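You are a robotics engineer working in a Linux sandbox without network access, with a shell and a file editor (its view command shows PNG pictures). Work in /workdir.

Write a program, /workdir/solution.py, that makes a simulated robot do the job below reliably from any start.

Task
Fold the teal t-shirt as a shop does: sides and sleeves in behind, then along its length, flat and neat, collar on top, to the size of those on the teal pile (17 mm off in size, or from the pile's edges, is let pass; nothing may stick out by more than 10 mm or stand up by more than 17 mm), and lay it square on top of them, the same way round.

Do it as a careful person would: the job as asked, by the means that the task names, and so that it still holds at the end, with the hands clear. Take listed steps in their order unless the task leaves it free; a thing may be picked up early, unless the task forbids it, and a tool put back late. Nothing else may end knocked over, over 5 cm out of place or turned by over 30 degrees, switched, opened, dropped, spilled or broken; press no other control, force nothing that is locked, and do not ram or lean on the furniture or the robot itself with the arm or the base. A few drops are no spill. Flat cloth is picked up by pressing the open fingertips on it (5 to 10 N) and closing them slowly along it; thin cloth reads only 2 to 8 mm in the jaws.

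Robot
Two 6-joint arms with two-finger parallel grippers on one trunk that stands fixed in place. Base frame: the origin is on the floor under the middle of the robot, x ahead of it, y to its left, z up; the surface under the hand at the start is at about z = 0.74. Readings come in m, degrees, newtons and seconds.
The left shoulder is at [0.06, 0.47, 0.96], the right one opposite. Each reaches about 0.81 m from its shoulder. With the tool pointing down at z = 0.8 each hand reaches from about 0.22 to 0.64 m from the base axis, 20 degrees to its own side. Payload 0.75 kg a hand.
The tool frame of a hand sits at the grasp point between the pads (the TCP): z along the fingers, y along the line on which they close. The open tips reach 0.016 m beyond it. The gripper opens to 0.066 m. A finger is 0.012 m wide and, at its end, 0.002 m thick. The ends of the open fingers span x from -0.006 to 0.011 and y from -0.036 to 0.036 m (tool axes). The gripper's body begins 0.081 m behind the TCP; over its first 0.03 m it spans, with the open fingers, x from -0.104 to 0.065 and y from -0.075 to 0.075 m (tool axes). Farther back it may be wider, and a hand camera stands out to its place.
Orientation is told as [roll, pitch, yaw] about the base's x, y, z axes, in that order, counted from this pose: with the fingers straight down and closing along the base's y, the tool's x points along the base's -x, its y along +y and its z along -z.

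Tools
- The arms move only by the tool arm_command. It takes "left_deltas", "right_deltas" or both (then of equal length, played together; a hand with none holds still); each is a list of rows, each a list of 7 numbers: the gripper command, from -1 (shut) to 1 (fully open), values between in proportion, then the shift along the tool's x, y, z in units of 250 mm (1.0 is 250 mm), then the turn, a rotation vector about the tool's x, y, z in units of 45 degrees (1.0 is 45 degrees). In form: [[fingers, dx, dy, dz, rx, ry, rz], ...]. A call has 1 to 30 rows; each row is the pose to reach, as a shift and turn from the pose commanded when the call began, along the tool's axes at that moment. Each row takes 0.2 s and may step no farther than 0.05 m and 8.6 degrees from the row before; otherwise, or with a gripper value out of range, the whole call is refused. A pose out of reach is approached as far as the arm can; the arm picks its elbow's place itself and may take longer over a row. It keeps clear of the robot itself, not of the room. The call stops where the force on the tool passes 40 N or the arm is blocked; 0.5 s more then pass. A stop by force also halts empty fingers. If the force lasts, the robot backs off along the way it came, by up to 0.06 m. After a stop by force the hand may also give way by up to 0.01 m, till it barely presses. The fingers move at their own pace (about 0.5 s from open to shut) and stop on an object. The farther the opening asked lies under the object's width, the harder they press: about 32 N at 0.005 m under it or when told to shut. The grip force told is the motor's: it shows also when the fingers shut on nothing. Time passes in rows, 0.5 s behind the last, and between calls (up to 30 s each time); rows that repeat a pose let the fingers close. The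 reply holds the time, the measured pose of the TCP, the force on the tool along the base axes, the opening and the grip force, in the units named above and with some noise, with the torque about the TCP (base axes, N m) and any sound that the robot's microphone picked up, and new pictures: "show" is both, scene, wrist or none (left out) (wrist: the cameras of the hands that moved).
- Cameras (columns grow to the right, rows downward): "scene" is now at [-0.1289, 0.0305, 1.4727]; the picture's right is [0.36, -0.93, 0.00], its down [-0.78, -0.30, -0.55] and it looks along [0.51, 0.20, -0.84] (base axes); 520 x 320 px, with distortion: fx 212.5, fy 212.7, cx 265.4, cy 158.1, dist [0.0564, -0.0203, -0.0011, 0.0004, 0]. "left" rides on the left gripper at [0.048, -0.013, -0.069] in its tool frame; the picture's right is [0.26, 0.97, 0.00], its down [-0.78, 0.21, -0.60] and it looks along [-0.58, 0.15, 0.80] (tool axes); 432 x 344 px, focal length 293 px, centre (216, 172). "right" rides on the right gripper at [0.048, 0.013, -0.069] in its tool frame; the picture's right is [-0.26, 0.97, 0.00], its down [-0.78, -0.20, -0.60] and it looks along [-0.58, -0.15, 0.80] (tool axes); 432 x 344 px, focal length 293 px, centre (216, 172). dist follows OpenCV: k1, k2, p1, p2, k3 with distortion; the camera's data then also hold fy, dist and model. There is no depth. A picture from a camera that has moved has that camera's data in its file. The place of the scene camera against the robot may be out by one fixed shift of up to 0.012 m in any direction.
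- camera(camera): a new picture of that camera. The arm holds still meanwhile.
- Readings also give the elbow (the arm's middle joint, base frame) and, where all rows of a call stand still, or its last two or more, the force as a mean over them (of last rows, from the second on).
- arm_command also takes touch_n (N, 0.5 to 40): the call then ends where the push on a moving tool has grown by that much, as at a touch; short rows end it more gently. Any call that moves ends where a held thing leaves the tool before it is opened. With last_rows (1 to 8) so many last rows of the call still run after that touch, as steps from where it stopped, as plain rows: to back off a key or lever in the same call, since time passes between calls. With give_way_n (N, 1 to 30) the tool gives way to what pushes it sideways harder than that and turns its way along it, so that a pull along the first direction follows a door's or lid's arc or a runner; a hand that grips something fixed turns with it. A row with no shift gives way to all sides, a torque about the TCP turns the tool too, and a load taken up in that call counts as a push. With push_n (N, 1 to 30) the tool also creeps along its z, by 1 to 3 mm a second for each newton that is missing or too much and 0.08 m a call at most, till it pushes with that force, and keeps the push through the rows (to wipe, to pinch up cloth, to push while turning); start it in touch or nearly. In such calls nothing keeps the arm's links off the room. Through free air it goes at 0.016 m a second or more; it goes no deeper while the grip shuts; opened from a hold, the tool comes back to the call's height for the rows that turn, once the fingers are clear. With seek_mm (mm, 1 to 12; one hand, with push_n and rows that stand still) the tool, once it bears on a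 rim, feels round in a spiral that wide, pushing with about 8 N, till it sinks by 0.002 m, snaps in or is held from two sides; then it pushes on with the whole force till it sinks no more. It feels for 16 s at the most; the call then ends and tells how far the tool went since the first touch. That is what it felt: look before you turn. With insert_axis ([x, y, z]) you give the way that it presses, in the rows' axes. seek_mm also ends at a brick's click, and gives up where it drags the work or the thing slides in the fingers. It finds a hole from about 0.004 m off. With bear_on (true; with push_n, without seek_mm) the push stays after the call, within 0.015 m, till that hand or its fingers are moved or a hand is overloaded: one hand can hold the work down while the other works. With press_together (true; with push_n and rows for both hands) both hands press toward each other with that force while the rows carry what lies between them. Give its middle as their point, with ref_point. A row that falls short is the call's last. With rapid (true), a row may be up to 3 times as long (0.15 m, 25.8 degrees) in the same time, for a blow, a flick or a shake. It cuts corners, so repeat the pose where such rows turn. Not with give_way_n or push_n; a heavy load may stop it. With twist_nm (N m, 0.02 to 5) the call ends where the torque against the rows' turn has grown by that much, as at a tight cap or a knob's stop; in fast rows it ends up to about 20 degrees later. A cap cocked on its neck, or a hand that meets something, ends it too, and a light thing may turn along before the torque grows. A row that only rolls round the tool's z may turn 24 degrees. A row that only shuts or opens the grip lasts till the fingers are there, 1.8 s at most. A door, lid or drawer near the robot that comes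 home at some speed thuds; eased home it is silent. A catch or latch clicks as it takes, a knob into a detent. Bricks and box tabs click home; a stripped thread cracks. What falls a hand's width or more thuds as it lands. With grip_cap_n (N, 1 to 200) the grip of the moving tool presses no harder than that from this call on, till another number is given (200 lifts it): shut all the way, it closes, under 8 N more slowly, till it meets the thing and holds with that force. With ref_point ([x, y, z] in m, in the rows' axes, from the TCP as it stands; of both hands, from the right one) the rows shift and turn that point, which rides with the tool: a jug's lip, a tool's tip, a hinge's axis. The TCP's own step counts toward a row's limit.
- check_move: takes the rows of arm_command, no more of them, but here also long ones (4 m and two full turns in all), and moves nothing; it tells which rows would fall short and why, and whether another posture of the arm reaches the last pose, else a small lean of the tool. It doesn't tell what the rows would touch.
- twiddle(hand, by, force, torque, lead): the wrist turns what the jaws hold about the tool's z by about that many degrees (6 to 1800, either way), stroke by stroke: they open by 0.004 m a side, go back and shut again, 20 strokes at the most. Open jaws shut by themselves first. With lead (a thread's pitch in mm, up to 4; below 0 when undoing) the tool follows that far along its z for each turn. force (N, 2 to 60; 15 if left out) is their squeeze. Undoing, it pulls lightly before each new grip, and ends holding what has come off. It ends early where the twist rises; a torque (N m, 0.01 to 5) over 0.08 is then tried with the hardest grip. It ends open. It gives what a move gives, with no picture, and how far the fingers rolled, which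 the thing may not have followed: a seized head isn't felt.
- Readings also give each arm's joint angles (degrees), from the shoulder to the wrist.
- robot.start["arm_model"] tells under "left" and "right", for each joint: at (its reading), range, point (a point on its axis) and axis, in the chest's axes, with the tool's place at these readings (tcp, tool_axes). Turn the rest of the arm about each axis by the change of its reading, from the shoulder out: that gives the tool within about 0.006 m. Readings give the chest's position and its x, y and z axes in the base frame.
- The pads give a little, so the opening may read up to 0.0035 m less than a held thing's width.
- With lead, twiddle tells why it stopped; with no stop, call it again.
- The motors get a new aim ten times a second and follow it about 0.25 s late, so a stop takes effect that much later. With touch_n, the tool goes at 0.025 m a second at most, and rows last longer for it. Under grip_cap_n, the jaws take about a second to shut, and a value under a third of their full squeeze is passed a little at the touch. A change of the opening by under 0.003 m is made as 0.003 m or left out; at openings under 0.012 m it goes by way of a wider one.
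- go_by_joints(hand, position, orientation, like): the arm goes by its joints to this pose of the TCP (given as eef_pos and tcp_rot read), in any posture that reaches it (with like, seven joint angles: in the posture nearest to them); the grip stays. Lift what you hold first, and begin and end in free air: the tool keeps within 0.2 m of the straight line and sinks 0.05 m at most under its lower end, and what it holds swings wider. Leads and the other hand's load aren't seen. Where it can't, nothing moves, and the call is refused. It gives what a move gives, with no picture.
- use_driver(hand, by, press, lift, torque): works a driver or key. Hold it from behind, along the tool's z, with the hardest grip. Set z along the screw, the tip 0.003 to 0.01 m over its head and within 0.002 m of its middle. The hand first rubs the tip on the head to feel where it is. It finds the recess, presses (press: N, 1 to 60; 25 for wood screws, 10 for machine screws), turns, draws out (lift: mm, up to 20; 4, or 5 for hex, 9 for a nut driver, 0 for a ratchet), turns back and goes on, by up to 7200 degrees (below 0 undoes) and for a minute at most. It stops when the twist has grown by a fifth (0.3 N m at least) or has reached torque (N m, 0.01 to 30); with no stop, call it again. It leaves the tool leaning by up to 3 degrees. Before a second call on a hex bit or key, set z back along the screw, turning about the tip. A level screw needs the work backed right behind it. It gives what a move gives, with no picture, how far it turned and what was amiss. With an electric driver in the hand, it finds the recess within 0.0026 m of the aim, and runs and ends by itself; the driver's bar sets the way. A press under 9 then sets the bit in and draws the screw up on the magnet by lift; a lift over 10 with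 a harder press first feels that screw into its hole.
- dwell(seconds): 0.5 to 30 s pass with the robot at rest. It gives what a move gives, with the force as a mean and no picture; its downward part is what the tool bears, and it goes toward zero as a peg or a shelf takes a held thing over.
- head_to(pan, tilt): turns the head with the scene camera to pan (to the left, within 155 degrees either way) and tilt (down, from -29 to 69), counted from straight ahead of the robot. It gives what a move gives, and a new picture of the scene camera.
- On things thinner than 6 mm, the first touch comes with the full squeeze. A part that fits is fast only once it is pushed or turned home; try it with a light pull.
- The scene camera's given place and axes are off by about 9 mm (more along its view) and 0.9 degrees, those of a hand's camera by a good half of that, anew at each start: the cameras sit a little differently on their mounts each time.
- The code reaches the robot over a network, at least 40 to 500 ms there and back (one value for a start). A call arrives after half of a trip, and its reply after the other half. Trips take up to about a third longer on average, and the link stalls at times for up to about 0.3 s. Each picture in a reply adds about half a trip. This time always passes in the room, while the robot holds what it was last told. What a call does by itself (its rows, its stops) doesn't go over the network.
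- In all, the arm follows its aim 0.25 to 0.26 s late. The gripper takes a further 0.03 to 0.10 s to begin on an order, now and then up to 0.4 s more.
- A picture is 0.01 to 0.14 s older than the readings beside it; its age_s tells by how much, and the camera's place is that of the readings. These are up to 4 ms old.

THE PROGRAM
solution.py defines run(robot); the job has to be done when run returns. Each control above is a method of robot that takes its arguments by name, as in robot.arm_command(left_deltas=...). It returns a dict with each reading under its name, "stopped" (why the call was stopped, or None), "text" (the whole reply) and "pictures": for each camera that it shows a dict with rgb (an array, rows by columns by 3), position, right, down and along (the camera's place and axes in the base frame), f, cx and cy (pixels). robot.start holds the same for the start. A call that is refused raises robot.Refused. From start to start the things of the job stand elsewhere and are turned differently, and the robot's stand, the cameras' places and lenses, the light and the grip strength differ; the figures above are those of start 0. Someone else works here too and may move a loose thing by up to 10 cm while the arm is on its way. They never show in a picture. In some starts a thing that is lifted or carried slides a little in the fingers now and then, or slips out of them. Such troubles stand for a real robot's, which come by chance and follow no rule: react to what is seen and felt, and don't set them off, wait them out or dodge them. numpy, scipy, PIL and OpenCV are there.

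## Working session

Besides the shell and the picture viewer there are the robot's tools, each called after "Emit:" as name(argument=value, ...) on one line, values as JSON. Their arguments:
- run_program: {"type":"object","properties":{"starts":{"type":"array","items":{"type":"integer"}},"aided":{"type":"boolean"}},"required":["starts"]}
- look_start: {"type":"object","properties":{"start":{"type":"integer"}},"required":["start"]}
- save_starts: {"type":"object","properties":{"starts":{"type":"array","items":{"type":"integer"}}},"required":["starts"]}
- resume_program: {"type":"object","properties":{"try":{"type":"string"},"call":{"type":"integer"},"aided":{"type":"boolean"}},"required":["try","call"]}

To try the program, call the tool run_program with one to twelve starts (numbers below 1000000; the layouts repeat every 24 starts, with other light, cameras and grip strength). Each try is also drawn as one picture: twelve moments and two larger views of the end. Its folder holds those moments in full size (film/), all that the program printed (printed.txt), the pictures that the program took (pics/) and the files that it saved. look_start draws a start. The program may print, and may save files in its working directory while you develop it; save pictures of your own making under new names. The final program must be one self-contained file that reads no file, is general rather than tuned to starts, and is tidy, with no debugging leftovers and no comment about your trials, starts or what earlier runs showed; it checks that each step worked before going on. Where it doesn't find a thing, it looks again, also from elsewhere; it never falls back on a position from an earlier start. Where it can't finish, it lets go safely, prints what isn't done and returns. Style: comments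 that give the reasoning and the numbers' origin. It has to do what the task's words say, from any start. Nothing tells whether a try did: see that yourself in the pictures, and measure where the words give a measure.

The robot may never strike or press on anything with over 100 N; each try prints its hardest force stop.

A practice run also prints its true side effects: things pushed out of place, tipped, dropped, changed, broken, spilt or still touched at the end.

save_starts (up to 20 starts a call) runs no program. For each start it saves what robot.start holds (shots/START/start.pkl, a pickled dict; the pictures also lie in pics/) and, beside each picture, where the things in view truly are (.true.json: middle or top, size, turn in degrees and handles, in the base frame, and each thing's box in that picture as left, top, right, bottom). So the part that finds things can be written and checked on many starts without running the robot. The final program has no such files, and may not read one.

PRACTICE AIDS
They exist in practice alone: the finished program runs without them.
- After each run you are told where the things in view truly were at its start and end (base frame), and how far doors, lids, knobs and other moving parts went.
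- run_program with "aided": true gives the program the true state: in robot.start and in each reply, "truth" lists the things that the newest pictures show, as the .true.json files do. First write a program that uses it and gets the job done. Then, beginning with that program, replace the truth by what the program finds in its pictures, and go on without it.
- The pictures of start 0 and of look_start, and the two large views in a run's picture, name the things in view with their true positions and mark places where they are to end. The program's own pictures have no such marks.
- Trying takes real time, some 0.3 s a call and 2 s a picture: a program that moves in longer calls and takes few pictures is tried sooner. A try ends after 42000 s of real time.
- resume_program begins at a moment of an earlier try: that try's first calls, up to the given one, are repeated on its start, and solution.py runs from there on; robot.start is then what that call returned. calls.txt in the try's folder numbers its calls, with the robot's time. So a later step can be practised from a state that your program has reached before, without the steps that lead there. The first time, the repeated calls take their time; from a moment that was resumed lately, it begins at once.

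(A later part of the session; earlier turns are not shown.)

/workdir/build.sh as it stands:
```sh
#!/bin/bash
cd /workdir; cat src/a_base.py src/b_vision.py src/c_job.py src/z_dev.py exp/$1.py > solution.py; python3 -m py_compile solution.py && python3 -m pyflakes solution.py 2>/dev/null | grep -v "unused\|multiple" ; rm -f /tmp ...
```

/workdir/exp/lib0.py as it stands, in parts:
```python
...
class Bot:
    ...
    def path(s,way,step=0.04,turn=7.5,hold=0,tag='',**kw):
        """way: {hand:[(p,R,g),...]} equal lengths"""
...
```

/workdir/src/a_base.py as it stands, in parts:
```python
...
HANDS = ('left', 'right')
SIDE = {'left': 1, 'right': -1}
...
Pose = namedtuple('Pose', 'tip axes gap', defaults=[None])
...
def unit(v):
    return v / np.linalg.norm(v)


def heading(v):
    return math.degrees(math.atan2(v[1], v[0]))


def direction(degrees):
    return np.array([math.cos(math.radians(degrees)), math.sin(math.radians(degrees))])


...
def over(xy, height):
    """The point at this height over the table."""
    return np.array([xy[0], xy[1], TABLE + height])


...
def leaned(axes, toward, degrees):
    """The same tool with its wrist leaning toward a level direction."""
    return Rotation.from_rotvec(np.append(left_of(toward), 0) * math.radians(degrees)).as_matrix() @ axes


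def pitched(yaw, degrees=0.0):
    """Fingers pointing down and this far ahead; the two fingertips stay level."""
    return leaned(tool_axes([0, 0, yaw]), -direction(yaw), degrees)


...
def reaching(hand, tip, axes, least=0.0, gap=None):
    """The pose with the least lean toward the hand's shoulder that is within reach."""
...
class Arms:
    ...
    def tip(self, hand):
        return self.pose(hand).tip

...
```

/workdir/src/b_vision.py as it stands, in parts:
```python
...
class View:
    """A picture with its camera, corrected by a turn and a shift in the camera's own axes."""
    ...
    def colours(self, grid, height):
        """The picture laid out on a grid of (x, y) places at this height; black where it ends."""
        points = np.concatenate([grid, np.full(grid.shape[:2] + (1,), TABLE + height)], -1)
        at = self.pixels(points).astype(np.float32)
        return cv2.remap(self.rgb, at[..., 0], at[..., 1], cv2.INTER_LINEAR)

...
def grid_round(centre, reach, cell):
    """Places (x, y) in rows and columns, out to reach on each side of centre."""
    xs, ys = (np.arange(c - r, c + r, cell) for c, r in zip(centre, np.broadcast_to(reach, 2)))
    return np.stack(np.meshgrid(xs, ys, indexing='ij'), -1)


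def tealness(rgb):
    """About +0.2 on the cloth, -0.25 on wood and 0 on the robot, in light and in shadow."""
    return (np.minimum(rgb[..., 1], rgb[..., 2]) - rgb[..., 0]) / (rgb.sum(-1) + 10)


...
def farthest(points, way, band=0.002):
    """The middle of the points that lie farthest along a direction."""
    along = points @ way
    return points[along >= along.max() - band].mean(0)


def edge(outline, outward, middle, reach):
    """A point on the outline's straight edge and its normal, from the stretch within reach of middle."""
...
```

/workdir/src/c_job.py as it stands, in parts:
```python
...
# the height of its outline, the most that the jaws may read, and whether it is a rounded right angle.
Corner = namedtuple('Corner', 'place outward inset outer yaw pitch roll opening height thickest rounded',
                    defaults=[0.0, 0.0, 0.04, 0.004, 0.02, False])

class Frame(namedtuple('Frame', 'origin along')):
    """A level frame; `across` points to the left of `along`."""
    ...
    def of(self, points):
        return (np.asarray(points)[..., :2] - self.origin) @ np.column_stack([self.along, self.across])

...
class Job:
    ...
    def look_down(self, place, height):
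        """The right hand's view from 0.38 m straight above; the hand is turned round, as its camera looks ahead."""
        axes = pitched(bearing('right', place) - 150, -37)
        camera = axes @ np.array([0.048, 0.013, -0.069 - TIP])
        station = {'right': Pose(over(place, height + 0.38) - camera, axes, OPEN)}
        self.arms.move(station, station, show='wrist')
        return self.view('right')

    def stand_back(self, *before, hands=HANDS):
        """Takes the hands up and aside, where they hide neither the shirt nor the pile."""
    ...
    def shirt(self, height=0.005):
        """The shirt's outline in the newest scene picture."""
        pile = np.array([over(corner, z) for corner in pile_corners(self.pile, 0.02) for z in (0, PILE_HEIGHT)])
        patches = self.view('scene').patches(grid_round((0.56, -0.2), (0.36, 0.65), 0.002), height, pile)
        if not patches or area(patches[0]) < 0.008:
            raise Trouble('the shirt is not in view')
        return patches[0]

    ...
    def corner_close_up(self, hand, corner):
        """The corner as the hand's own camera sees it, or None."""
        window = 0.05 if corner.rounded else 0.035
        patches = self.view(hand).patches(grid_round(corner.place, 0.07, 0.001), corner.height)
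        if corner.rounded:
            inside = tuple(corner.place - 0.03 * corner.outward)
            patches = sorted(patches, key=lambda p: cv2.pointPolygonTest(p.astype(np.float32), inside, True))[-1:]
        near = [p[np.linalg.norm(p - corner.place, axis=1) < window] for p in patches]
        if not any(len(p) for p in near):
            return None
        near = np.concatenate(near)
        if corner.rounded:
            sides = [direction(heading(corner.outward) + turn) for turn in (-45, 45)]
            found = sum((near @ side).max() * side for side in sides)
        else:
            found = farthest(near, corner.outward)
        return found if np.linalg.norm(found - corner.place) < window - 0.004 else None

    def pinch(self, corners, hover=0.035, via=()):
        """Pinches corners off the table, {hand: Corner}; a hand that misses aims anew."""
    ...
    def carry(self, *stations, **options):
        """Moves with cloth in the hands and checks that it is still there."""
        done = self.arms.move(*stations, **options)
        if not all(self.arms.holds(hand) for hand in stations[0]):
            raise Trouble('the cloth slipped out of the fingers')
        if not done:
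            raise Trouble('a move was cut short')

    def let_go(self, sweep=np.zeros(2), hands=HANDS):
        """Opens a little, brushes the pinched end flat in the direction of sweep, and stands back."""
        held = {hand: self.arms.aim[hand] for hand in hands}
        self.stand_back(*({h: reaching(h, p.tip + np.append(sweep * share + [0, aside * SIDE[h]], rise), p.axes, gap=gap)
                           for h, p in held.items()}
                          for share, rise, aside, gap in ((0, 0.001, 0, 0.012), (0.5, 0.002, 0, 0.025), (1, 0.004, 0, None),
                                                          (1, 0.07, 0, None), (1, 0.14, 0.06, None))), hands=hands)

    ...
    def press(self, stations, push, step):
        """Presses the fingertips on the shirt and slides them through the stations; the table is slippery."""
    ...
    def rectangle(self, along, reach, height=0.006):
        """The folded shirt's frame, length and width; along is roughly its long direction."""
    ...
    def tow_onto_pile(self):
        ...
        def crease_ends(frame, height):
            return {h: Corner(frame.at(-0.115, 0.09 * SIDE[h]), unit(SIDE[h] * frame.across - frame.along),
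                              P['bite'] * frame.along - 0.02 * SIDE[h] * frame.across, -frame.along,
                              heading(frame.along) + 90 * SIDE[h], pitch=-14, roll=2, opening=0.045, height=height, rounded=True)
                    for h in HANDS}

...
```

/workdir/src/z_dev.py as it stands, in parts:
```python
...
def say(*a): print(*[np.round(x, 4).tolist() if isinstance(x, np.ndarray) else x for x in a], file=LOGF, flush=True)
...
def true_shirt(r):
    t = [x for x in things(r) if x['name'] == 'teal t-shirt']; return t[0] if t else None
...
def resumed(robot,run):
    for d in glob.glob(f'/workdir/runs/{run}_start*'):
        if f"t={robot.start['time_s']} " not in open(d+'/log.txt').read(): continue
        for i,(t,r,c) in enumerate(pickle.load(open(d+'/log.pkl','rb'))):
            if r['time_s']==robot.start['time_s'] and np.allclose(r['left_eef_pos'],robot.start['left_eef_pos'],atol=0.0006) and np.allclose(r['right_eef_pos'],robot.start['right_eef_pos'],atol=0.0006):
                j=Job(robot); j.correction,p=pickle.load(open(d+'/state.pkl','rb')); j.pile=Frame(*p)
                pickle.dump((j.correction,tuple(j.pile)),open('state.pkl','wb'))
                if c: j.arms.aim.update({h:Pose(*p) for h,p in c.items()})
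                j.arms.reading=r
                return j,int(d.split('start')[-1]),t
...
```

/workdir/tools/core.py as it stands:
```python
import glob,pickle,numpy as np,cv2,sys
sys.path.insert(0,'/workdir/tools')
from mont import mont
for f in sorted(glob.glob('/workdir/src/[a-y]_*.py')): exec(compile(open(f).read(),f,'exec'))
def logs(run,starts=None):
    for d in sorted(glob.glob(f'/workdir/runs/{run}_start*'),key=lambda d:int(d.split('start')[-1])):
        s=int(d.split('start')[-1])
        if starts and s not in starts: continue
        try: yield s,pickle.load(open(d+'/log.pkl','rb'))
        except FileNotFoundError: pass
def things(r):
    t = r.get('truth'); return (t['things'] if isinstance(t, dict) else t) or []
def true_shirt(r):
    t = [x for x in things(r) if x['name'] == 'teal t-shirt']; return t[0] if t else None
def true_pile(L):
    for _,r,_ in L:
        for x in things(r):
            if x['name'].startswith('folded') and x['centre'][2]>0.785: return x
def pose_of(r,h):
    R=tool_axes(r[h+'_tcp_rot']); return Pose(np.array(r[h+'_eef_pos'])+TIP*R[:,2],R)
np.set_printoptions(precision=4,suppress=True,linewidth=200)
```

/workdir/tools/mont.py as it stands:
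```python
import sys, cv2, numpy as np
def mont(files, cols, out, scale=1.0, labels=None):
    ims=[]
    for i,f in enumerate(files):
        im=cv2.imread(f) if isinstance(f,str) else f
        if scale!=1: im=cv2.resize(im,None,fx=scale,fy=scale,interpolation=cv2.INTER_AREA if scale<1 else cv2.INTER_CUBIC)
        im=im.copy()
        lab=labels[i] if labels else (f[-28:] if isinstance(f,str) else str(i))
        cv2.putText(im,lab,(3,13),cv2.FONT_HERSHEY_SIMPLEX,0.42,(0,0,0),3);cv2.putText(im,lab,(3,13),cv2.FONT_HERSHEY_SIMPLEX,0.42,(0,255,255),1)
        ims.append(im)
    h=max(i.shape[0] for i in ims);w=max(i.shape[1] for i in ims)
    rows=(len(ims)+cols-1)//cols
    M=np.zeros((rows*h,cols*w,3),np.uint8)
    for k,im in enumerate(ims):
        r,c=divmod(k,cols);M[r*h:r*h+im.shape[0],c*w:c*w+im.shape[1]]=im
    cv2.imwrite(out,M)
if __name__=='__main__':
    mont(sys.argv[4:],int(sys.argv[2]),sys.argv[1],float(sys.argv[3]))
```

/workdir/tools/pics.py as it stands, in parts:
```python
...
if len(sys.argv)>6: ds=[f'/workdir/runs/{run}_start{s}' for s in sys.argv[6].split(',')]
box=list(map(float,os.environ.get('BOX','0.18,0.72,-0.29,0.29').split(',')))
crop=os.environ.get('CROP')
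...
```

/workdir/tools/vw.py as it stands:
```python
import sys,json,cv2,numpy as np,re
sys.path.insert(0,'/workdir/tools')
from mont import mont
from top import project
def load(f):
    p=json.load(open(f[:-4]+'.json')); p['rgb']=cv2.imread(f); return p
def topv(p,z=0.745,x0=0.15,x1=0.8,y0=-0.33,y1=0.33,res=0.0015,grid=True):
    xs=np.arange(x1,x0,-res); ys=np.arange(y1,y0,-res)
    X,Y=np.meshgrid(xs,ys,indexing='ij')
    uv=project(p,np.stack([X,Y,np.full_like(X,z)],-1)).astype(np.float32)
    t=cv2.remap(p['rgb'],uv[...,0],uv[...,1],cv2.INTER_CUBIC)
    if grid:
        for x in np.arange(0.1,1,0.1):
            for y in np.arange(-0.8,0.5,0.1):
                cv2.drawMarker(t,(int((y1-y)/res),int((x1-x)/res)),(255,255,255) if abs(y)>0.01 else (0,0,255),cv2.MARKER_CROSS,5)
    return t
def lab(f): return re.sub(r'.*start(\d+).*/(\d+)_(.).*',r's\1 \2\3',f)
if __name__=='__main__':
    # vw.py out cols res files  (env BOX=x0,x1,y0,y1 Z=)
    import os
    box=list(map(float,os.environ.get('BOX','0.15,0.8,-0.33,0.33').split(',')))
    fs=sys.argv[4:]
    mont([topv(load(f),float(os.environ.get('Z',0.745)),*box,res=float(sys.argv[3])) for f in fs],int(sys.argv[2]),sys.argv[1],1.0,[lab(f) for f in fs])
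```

View /workdir/v/a.png

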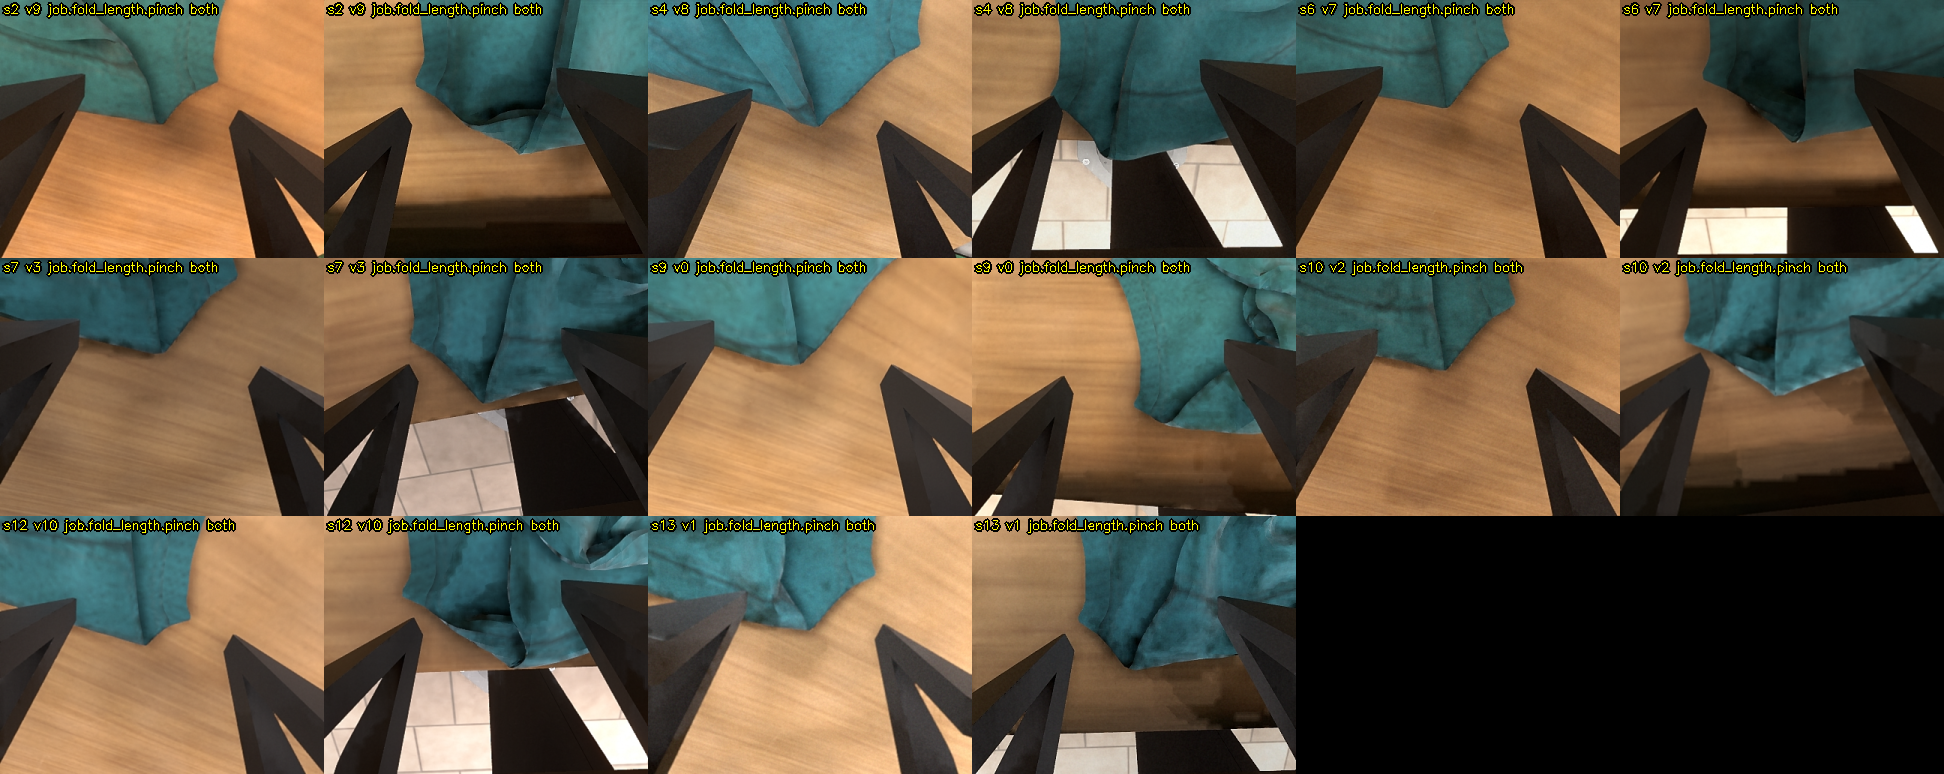

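View /workdir/runs/044_start2/film.png

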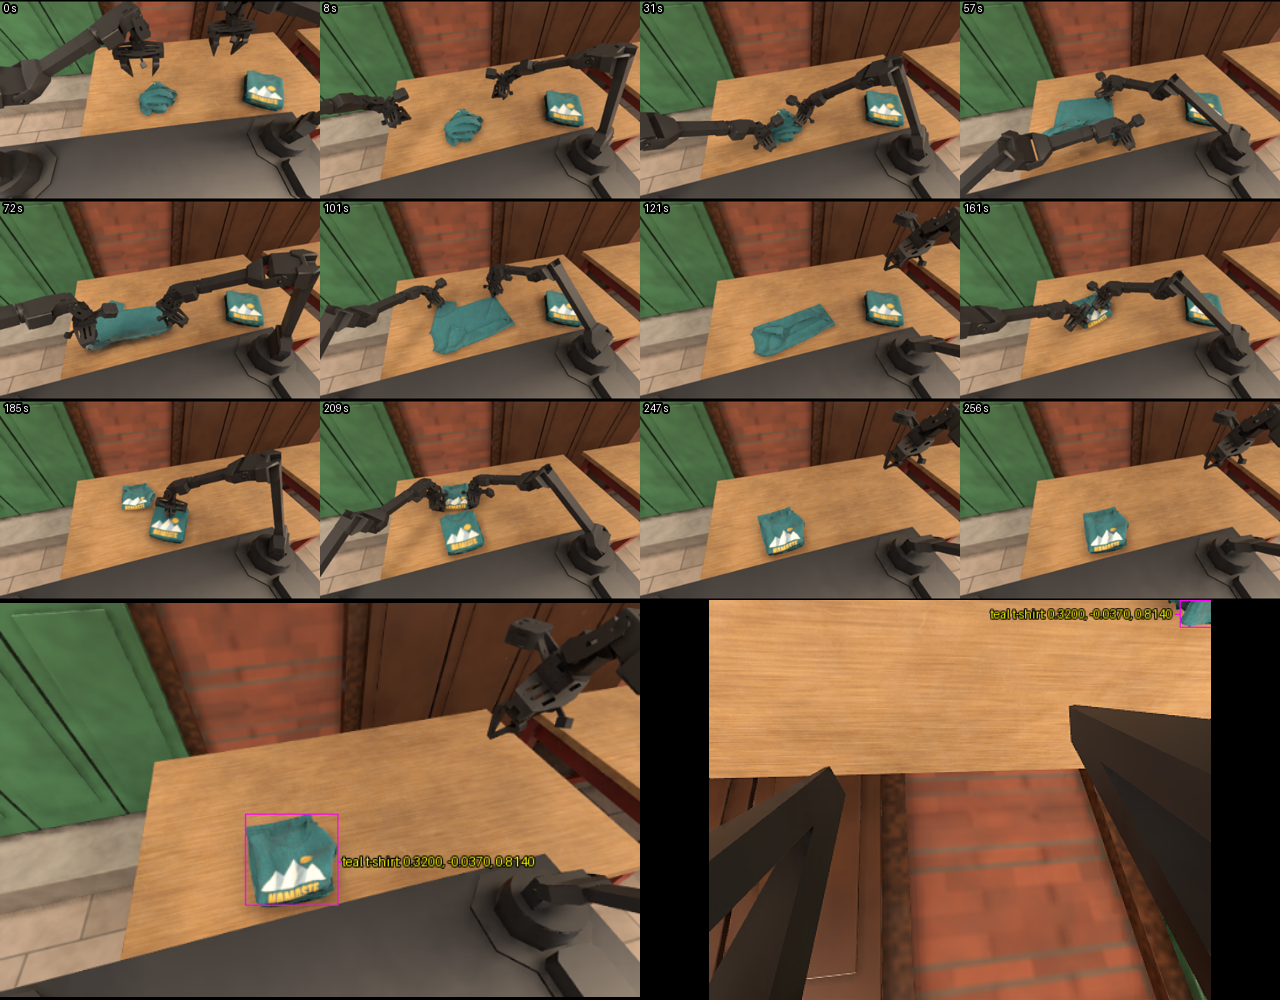

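```bash
cd /workdir && for s in 4 6 7 9 12 13 10; do grep "fold_far_side.let_go" runs/044_start$s/log.txt | tail -1; done; python3 - <<'E'
exec(open('tools/core.py').read())
# table's left edge over starts
import os
for d in sorted(glob.glob('shots/*'),key=lambda d:int(d.split('/')[-1])):
    st=pickle.load(open(d+'/start.pkl','rb')); v=View(st['pictures']['scene'])
    g=grid_round((0.35,0.35),(0.08,0.35),0.004); t=tealness(v.colours(g,0.0))
    wood=(t<-0.13)
    out=[]
    for row in (5,20,35):
        w=wood[row]; idx=np.flatnonzero(~w[50:])
        out.append(round(g[row,50+idx[0],1],2) if len(idx) else None)
    print(d,out,end=' | ')
E
```

```text
[35] job.fold_far_side.let_go.stand_back both t=103.2 real=819  
[38] job.fold_far_side.let_go.stand_back both t=128.2 real=913  
[35] job.fold_far_side.let_go.stand_back both t=101.9 real=823  
[35] job.fold_far_side.let_go.stand_back both t=105.5 real=887  
[38] job.fold_far_side.let_go.stand_back both t=123.6 real=915  
[38] job.fold_far_side.let_go.stand_back both t=119.2 real=918  
[38] job.fold_far_side.let_go.stand_back both t=127.8 real=943  
shots/0 [np.float64(0.5), np.float64(0.5), np.float64(0.5)] | shots/1 [np.float64(0.51), np.float64(0.51), np.float64(0.52)] | shots/2 [np.float64(0.35), np.float64(0.35), np.float64(0.35)] | shots/3 [np.float64(0.44), np.float64(0.44), np.float64(0.44)] | shots/4 [np.float64(0.35), np.float64(0.35), np.float64(0.35)] | shots/5 [np.float64(0.34), np.float64(0.34), np.float64(0.34)] | shots/6 [np.float64(0.55), np.float64(0.55), np.float64(0.2)] | shots/7 [np.float64(0.38), np.float64(0.38), np.float64(0.38)] | shots/8 [np.float64(0.44), np.float64(0.44), np.float64(0.44)] | shots/9 [np.float64(0.41), np.float64(0.41), np.float64(0.41)] | shots/10 [np.float64(0.46), np.float64(0.46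), np.float64(0.46)] | shots/11 [np.float64(0.52), np.float64(0.52), np.float64(0.52)] | shots/12 [np.float64(0.51), np.float64(0.51), np.float64(0.51)] | shots/13 [np.float64(0.52), np.float64(0.52), np.float64(0.54)] | shots/14 [np.float64(0.48), np.float64(0.48), np.float64(0.48)] | shots/15 [np.float64(0.36), np.float64(0.36), np.float64(0.36)] | shots/16 [np.float64(0.47), np.float64(0.48), np.float64(0.48)] | shots/17 [np.float64(0.41), np.float64(0.42), np.float64(0.42)] | shots/18 [np.float64(0.41), np.float64(0.41), np.float64(0.41)] | shots/19 [np.float64(0.44), np.float64(0.48), np.float64(0.4)] | 
```

```bash
cd /workdir && BOX=0.1,0.95,-0.9,0.65 python3 tools/pics.py v/a.png 4 0.6 044 'top:calibrate.stand_back:-1'
```

```text
(no output)
```

View /workdir/v/a.png

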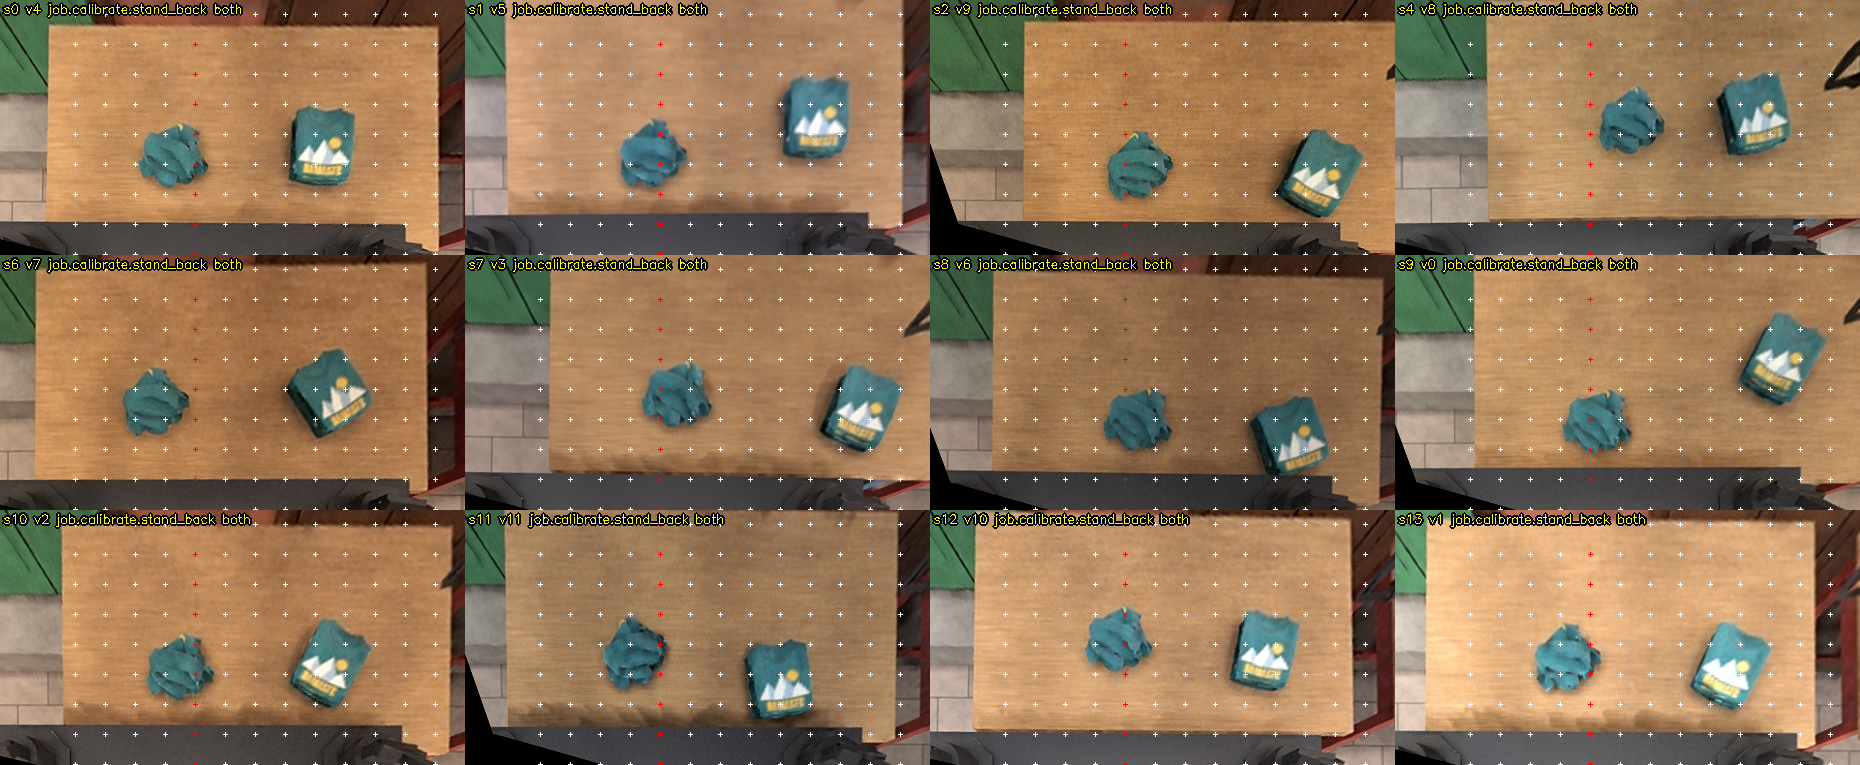

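```bash
cd /workdir && python3 - <<'E'
s=open('src/c_job.py').read()
s=s.replace("""'place outward inset outer yaw pitch roll opening height thickest rounded',
                    defaults=[0.0, 0.0, 0.04, 0.004, 0.02, False])""","""'place outward inset outer yaw pitch roll opening height thickest shape',
                    defaults=[0.0, 0.0, 0.04, 0.004, 0.02, 'pointed'])""")
s=s.replace("window = 0.05 if corner.rounded else 0.035","window = 0.05 if corner.shape == 'rounded' else 0.035")
s=s.replace("        if corner.rounded:\n            inside","        if corner.shape == 'rounded':\n            inside")
s=s.replace("""        if corner.rounded:
            sides =""","""        if corner.shape == 'straight':
            offsets = Frame(corner.place, corner.outward).of(near)
            offsets = offsets[np.abs(offsets[:, 1]) < 0.008]
            found = corner.place + max(offsets[:, 0], default=window) * corner.outward
        elif corner.shape == 'rounded':
            sides =""")
s=s.replace("rounded=True","shape='rounded'")
open('src/c_job.py','w').write(s)
E
cat > exp/k1.py <<'E'
P=dict(psi=-80,short=0.05,peak=0.165)
def fold_hem(self):
    frame,length,width=self.rectangle(direction(P['psi']),0.17)
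    yaw=heading(frame.along)+90
    hem=edge(self.shirt(),frame.along,frame.origin,0.05)[0]
    self.pinch({'right':Corner(hem,frame.along,-0.004*frame.along,frame.along,yaw,roll=2,shape='straight',height=0.008)})
    start=frame.of(self.arms.tip('right'))[0]
    collar=frame.of(self.shirt())[:,0].min()
    end=collar+P['short']
    say('HEM',start,collar,end,-length/2)
    def at(along,height): return {'right':reaching('right',over(frame.at(along,0),height),pitched(yaw))}
    self.carry(at(start-0.03,0.06),at((start+end)/2+0.02,P['peak']),at((start+end)/2-0.02,P['peak']),step=0.03,show='both')
    self.carry(at(end+0.04,0.075),at(end,0.028),step=0.03,show='both')
    self.let_go(-0.02*frame.along,hands=('right',))
    return Frame(frame.at(collar+0.11,0),frame.along)
def job(robot):
    j,s,t=resumed(robot,'044'); say('variant',s,P)
    j.stand_back(); j.look_down(np.array([0.36,-0.02]),0.02); j.stand_back()
    f=fold_hem(j); j.look_down(f.origin,0.02); j.stand_back()
E
./build.sh k1
```

```text
(no output)
```

Emit:
resume_program(try="044_start4", call=35, aided=true)

```text
start 4: the program ran to its end; ended at 145 s after 12 calls; force stops 0; side effects: none; picture: runs/045_start4/film.png
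truly, at the start (base frame, m): teal t-shirt middle [0.535, -0.14, 0.768], its own corners (two of the hem, then the upper outer ends) [[0.474, -0.116, 0.742], [0.494, -0.206, 0.742], [0.521, -0.236, 0.741], [0.499, -0.054, 0.741]], the middle of its top edge [0.632, -0.17, 0.742], 20% lying open; folded teal t-shirt middle [0.541, -0.53, 0.792], turned -78.0 degrees
truly, at the end (base frame, m): teal t-shirt middle [0.351, -0.014, 0.754], its own corners (two of the hem, then the upper outer ends) [[0.353, -0.023, 0.765], [0.341, 0.0, 0.775], [0.377, 0.065, 0.751], [0.352, 0.023, 0.758]], the middle of its top edge [0.311, 0.121, 0.742], 34% lying open; folded teal t-shirt middle [0.541, -0.53, 0.792], turned -78.0 degrees; folded teal t-shirt middle [0.547, -0.531, 0.771], turned -77.0 degrees
```

Emit:
resume_program(try="044_start7", call=35, aided=true)

```text
start 7: the program ran to its end; ended at 135 s after 12 calls; force stops 0; side effects: none; picture: runs/046_start7/film.png
truly, at the start (base frame, m): teal t-shirt middle [0.464, -0.069, 0.768], its own corners (two of the hem, then the upper outer ends) [[0.412, -0.03, 0.742], [0.407, -0.121, 0.742], [0.425, -0.158, 0.741], [0.454, 0.023, 0.741]], the middle of its top edge [0.549, -0.125, 0.742], 20% lying open; folded teal t-shirt middle [0.427, -0.647, 0.792], turned -112.0 degrees; folded teal t-shirt middle [0.426, -0.655, 0.771], turned -110.0 degrees; folded teal t-shirt middle [0.433, -0.649, 0.75], turned -113.0 degrees
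truly, at the end (base frame, m): teal t-shirt middle [0.343, -0.026, 0.752], its own corners (two of the hem, then the upper outer ends) [[0.355, 0.084, 0.764], [0.25, -0.174, 0.751], [0.369, 0.046, 0.752], [0.317, 0.028, 0.768]], the middle of its top edge [0.337, 0.122, 0.742], 35% lying open; folded teal t-shirt middle [0.427, -0.647, 0.792], turned -112.0 degrees; folded teal t-shirt middle [0.426, -0.655, 0.771], turned -110.0 degrees
```

```bash
cd /workdir; ls -d runs/04[5-9]*; ls -l --time-style=full-iso runs/04[5-9]*/log.txt
```

```text
runs/045_start4
runs/046_start7
-rw-r--r-- 1 agent agent 4028 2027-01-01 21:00:28.131853275 +0000 runs/045_start4/log.txt
-rw-r--r-- 1 agent agent 4003 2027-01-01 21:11:05.011880137 +0000 runs/046_start7/log.txt
```

```bash
cd /workdir && cat > tools/seq.py <<'E'
# seq.py out cols scale 'cam:tag[:k],...' dir dir ...   montage over explicit run dirs (prefix numbers)
import sys,pickle,re,glob,os,cv2,numpy as np
sys.path.insert(0,'/workdir/tools')
from mont import mont
from vw import topv
out,cols,scale=sys.argv[1],int(sys.argv[2]),float(sys.argv[3]); specs=sys.argv[4].split(',')
box=list(map(float,os.environ.get('BOX','0.18,0.72,-0.29,0.29').split(',')))
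ims=[];labs=[]
for pre in sys.argv[5:]:
  for d in sorted(glob.glob(f'/workdir/runs/{pre}*'),key=lambda d:int(d.split('start')[-1])):
    try: L=pickle.load(open(d+'/log.pkl','rb'))
    except Exception: continue
    for sp in specs:
        cam,tag,*k=sp.split(':')
        c={'top':'scene','s':'scene','l':'left','r':'right','tl':'left','tr':'right'}[cam]
        hits=[(t,r['pictures'][c]) for t,r,_ in L if re.search(tag,t) and c in (r.get('pictures') or {})]
        if k:
            try: hits=[hits[int(k[0])]]
            except IndexError: hits=[]
            if not hits: ims.append(np.zeros((10,10,3),np.uint8)); labs.append('')
        for t,p in hits:
            p=dict(p); p['rgb']=np.ascontiguousarray(p['rgb'][...,::-1])
            im=topv(p,float(os.environ.get('Z',0.75)),*box,res=0.002/scale) if cam[0]=='t' else cv2.resize(p['rgb'],None,fx=scale*0.75,fy=scale*0.75,interpolation=cv2.INTER_AREA)
            ims.append(im); labs.append(f"{os.path.basename(d).replace('_start',' s')} {t.replace('job.','')}")
mont(ims,cols,out,1.0,labs)
E
BOX=0.18,0.58,-0.33,0.2 python3 tools/seq.py v/a.png 4 1.5 'r:look_down:0,r:pinch!:-1,r:carry:0,top:carry:0,top:carry:1,r:carry:1,top:let_go:-1,r:look_down:1' 045 046; cut -c1-200 runs/045_start4/log.txt | tail -32
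```

```text
     shirt [[0.441, -0.279, 0.754], [0.388, -0.277, 0.753], [0.376, 0.063, 0.753], [0.356, 0.019, 0.76]] [0.312, 0.122, 0.742] 0.777
  > rectangle -> F(0.373,-0.082,-77.2) 0.4434 0.1868
[4] job.fold_hem.pinch right t=114.1 real=8  
     right tip [0.4162, -0.2932, 0.7775] [1.8, 0.6, 12.7] err [-4, -4, -4] F [-3.3, -0.6, -0.5] gap 0.0661  
     shirt [[0.441, -0.279, 0.754], [0.388, -0.277, 0.753], [0.376, 0.063, 0.753], [0.356, 0.019, 0.76]] [0.312, 0.122, 0.742] 0.777
  > corner_close_up right [0.4207, -0.2931] -> [ 0.4194 -0.2873]
[5] job.fold_hem.pinch right t=115.0 real=9  
     right tip [0.4183, -0.2847, 0.7631] [1.8, 0.5, 12.9] err [-4, -5, -5] F [-1.7, -0.1, 0.8] gap 0.04  
     shirt [[0.441, -0.279, 0.754], [0.388, -0.277, 0.753], [0.376, 0.063, 0.753], [0.356, 0.019, 0.76]] [0.312, 0.122, 0.742] 0.777
[6] job.fold_hem.pinch right t=115.8 real=13  
     right tip [0.4183, -0.2837, 0.7508] [1.8, 0.5, 12.8] err [-4, -4, -5] F [-1.3, -1.6, -0.2] gap 0.04  
     shirt [[0.441, -0.279, 0.754], [0.388, -0.277, 0.753], [0.376, 0.063, 0.753], [0.356, 0.019, 0.76]] [0.312, 0.122, 0.742] 0.777
[7] job.fold_hem.pinch! right t=127.9 real=133  
     right tip [0.4215, -0.2806, 0.7433] [1.7, 0.0, 12.7] err [0, -1, -12] F [-1.1, -1.4, 5.8] gap 0.0018  
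     shirt [[0.447, -0.28, 0.755], [0.392, -0.281, 0.752], [0.376, 0.062, 0.754], [0.357, 0.018, 0.76]] [0.311, 0.121, 0.742] 0.777
HEM 0.20475528019639344 -0.22123891002191512 -0.1712389100219151 -0.22168134476802076
[8] job.fold_hem.carry right t=130.8 real=156  
     right tip [0.3692, -0.0825, 0.8994] [-0.4, 0.5, 12.6] err [-3, -4, -6] F [-2.4, -2.4, -1.2] gap 0.0018  
     shirt [[0.375, -0.149, 0.824], [0.369, -0.133, 0.847], [0.376, 0.062, 0.754], [0.357, 0.019, 0.76]] [0.311, 0.121, 0.742] 0.903
[9] job.fold_hem.carry right t=133.3 real=179  
     right tip [0.3393, 0.0835, 0.7664] [7.3, -6.3, 12.2] err [4, -2, -2] F [0.3, 0.4, 1.2] gap 0.0016  
     shirt [[0.352, -0.017, 0.769], [0.34, 0.007, 0.778], [0.376, 0.066, 0.75], [0.352, 0.03, 0.762]] [0.311, 0.121, 0.742] 0.802
[10] job.fold_hem.let_go.stand_back right t=137.8 real=199  
     right tip [0.2963, -0.4503, 1.1094] [1.0, -24.3, 19.2] err [-4, 0, -11] F [-0.4, -0.6, -1.8] gap 0.0661  
     shirt [[0.353, -0.023, 0.765], [0.341, 0.0, 0.775], [0.377, 0.065, 0.751], [0.352, 0.023, 0.758]] [0.311, 0.121, 0.742] 0.796
[11] job.look_down right t=141.7 real=201  
     right tip [0.3352, 0.0351, 1.036] [0.1, 36.1, -89.9] err [0, -4, -7] F [-2.8, -2.4, -0.6] gap 0.0661  
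     shirt [[0.353, -0.023, 0.765], [0.341, 0.0, 0.775], [0.377, 0.065, 0.751], [0.352, 0.023, 0.758]] [0.311, 0.121, 0.742] 0.796
[12] job.stand_back both t=145.4 real=204  
     left tip [0.2994, 0.4504, 1.1151] [-0.4, -24.8, -19.9] err [-1, 0, -5] F [-0.4, -0.2, 0.3] gap 0.0661  
     right tip [0.298, -0.4505, 1.1161] [0.4, -25.0, 19.4] err [-2, -1, -4] F [1.7, -0.3, 1.7] gap 0.0661  
     shirt [[0.353, -0.023, 0.765], [0.341, 0.0, 0.775], [0.377, 0.065, 0.751], [0.352, 0.023, 0.758]] [0.311, 0.121, 0.742] 0.796
```

View /workdir/v/a.png

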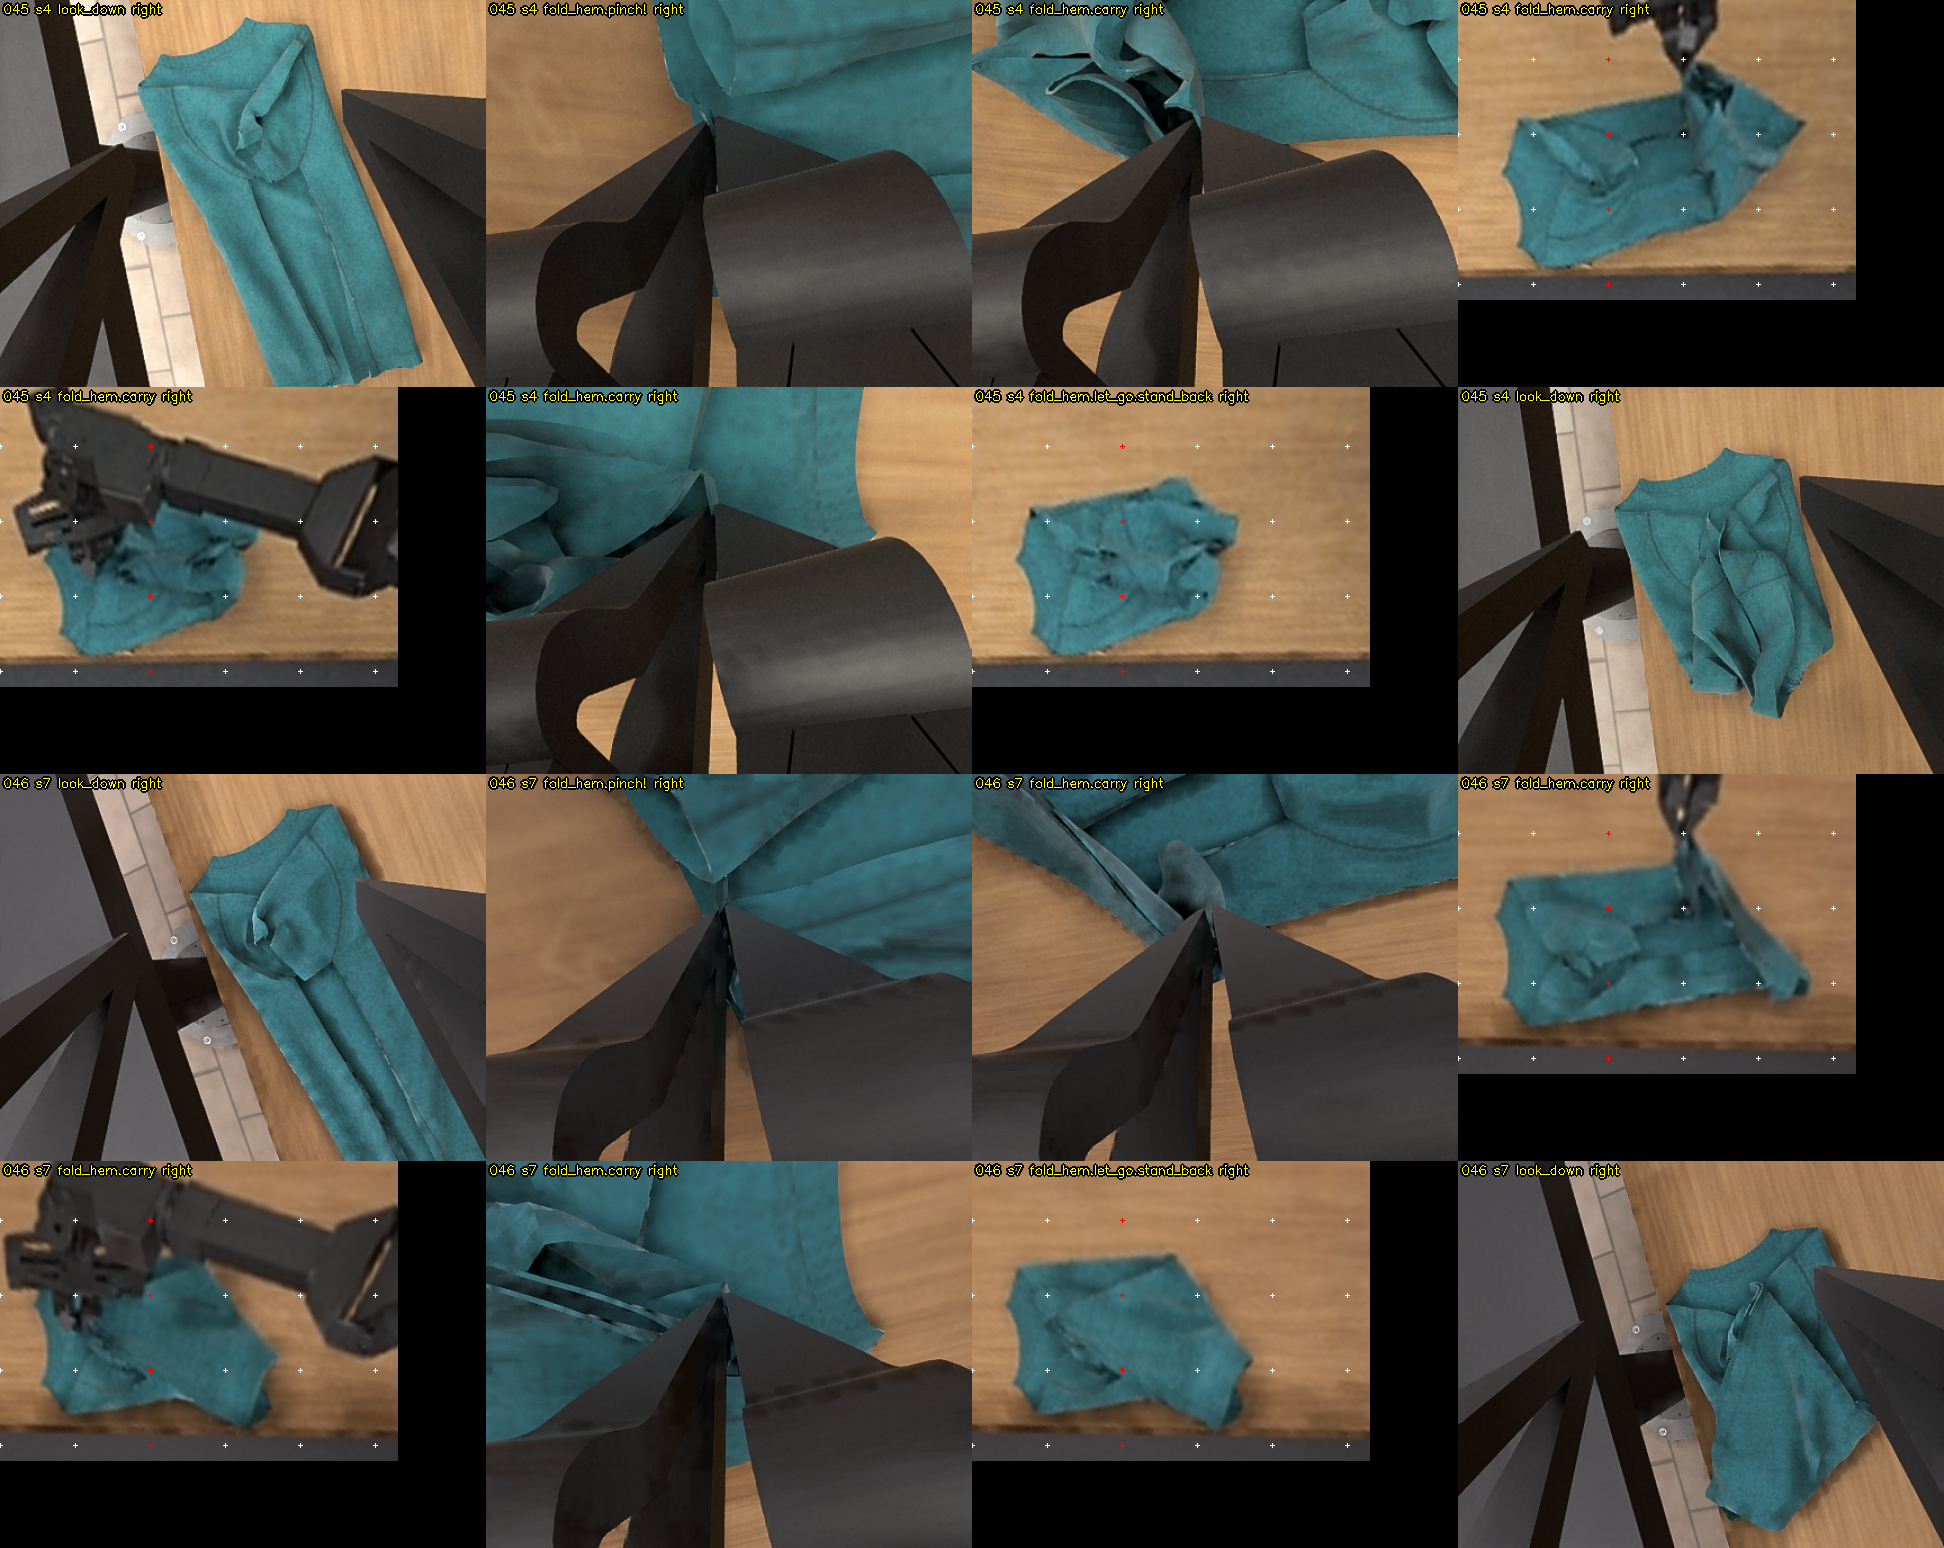

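```bash
cd /workdir && cat > exp/k2.py <<'E'
P=dict(psi=-80,lat=0.02,bite=0.006,opening=0.04,taut=0.004,back=0.09,high=0.215,beyond=0.03,lean=8,diag=0,sweep=0.025)
exec(open('/workdir/exp/params.txt').read())
def shift_strip(self):
    frame,length,width=self.rectangle(direction(P['psi']),0.17)
    now=Frame(frame.at(-length/2,0),frame.along); goal=Frame(np.array([0.38,0.125]),direction(P['psi']))
    def pressed(frame,length):
        return {'left':Pose(over(frame.at(0.09,0),0.03),pitched(-50),0.0),'right':Pose(over(frame.at(length-0.07,0),0.02),pitched(50),0.0)}
    self.press([pressed(now,length),pressed(goal,length+0.012)],5,0.015)
def fold_length(self):
    frame, length, width = self.rectangle(direction(P['psi']), 0.17)
    outline = self.shirt()
    yaw = heading(frame.along)
    pitch = {'left': 0, 'right': -18}
    corners = {}
    for hand in HANDS:
        outward = unit(SIDE[hand] * frame.across - 0.8*frame.along)
        corners[hand] = Corner(farthest(outline, outward), outward, P['bite'] * frame.along - P['lat'] * SIDE[hand] * frame.across,
                               -frame.along, yaw + 90 * SIDE[hand], pitch=pitch[hand], roll=4, opening=P['opening'],height=0.008)
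    self.pinch(corners, via=[{h: Pose(over(c.place + [0, 0.1 * SIDE[h]], 0.16), pitched(c.yaw, c.pitch)) for h, c in corners.items()}])
    grips = {hand: frame.of(self.arms.tip(hand)) for hand in HANDS}
    start = np.mean([grip[0] for grip in grips.values()])
    say('GRIPS',grips['left'],grips['right'],length,width)
    def collar(along, height, lean=0):
        return {h: reaching(h, over(frame.at(along + grips[h][0] - start, grips[h][1]+SIDE[h]*P['taut']), height),
                            leaned(pitched(yaw + 90 * SIDE[h], pitch[h]), frame.along, lean)) for h in HANDS}
    self.carry(collar(start-0.02, 0.06), collar(start - P['back'], P['high']), step=0.035, show='both')
    hem=frame.of(np.array(true_shirt(self.arms.reading)['own_corners'][:2]))[:,0].mean()
    end = hem + P['beyond']
    say('HEM', hem, start, [frame.of(self.arms.tip(h)) for h in HANDS],[self.arms.tip(h)[2] for h in HANDS])
    self.carry(collar(end - 0.2, P['high']), collar(end - 0.11, 0.125, 0), step=0.03, show='both')
    self.carry(collar(end - 0.045, 0.062, 4), collar(end, 0.028, P['lean']), step=0.03, show='both')
    self.let_go(P['sweep'] * frame.along)
    return Frame(frame.at(end - 0.1, 0), frame.along)
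def job(robot):
    j,s,t=resumed(robot,'04[4-9]'); say('variant',s,P)
    j.stand_back()
    if 'far_side' in t: shift_strip(j)
    f=fold_length(j); j.look_down(f.origin,0.02); j.stand_back()
E
echo "pass" > exp/params.txt; sed -i "s#^exec(open('/workdir/exp/params.txt').read())##" exp/k2.py; ./build.sh k2
```

```text
(no output)
```

Emit:
resume_program(try="044_start4", call=35, aided=true)

```text
start 4: the program ran to its end; ended at 145 s after 25 calls; force stops 0; side effects: souvenir tee is still touched; picture: runs/047_start4/film.png
truly, at the start (base frame, m): teal t-shirt middle [0.535, -0.14, 0.768], its own corners (two of the hem, then the upper outer ends) [[0.474, -0.116, 0.742], [0.494, -0.206, 0.742], [0.521, -0.236, 0.741], [0.499, -0.054, 0.741]], the middle of its top edge [0.632, -0.17, 0.742], 20% lying open; folded teal t-shirt middle [0.541, -0.53, 0.792], turned -78.0 degrees
truly, at the end (base frame, m): teal t-shirt middle [0.398, -0.081, 0.747], its own corners (two of the hem, then the upper outer ends) [[0.473, -0.299, 0.754], [0.415, -0.296, 0.753], [0.418, 0.05, 0.75], [0.362, 0.016, 0.776]], the middle of its top edge [0.356, 0.11, 0.742], 53% lying open
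TROUBLE the cloth does not come into the fingers
```

Emit:
resume_program(try="044_start7", call=35, aided=true)

```text
start 7: the program ran to its end; ended at 142 s after 25 calls; force stops 0; side effects: souvenir tee is still touched; picture: runs/048_start7/film.png
truly, at the start (base frame, m): teal t-shirt middle [0.464, -0.069, 0.768], its own corners (two of the hem, then the upper outer ends) [[0.412, -0.03, 0.742], [0.407, -0.121, 0.742], [0.425, -0.158, 0.741], [0.454, 0.023, 0.741]], the middle of its top edge [0.549, -0.125, 0.742], 20% lying open; folded teal t-shirt middle [0.427, -0.647, 0.792], turned -112.0 degrees; folded teal t-shirt middle [0.426, -0.655, 0.771], turned -110.0 degrees; folded teal t-shirt middle [0.433, -0.649, 0.75], turned -113.0 degrees
truly, at the end (base frame, m): teal t-shirt middle [0.403, -0.091, 0.747], its own corners (two of the hem, then the upper outer ends) [[0.462, -0.308, 0.751], [0.417, -0.31, 0.756], [0.409, 0.021, 0.754], [0.357, 0.006, 0.773]], the middle of its top edge [0.377, 0.098, 0.745], 51% lying open
TROUBLE the cloth does not come into the fingers
```

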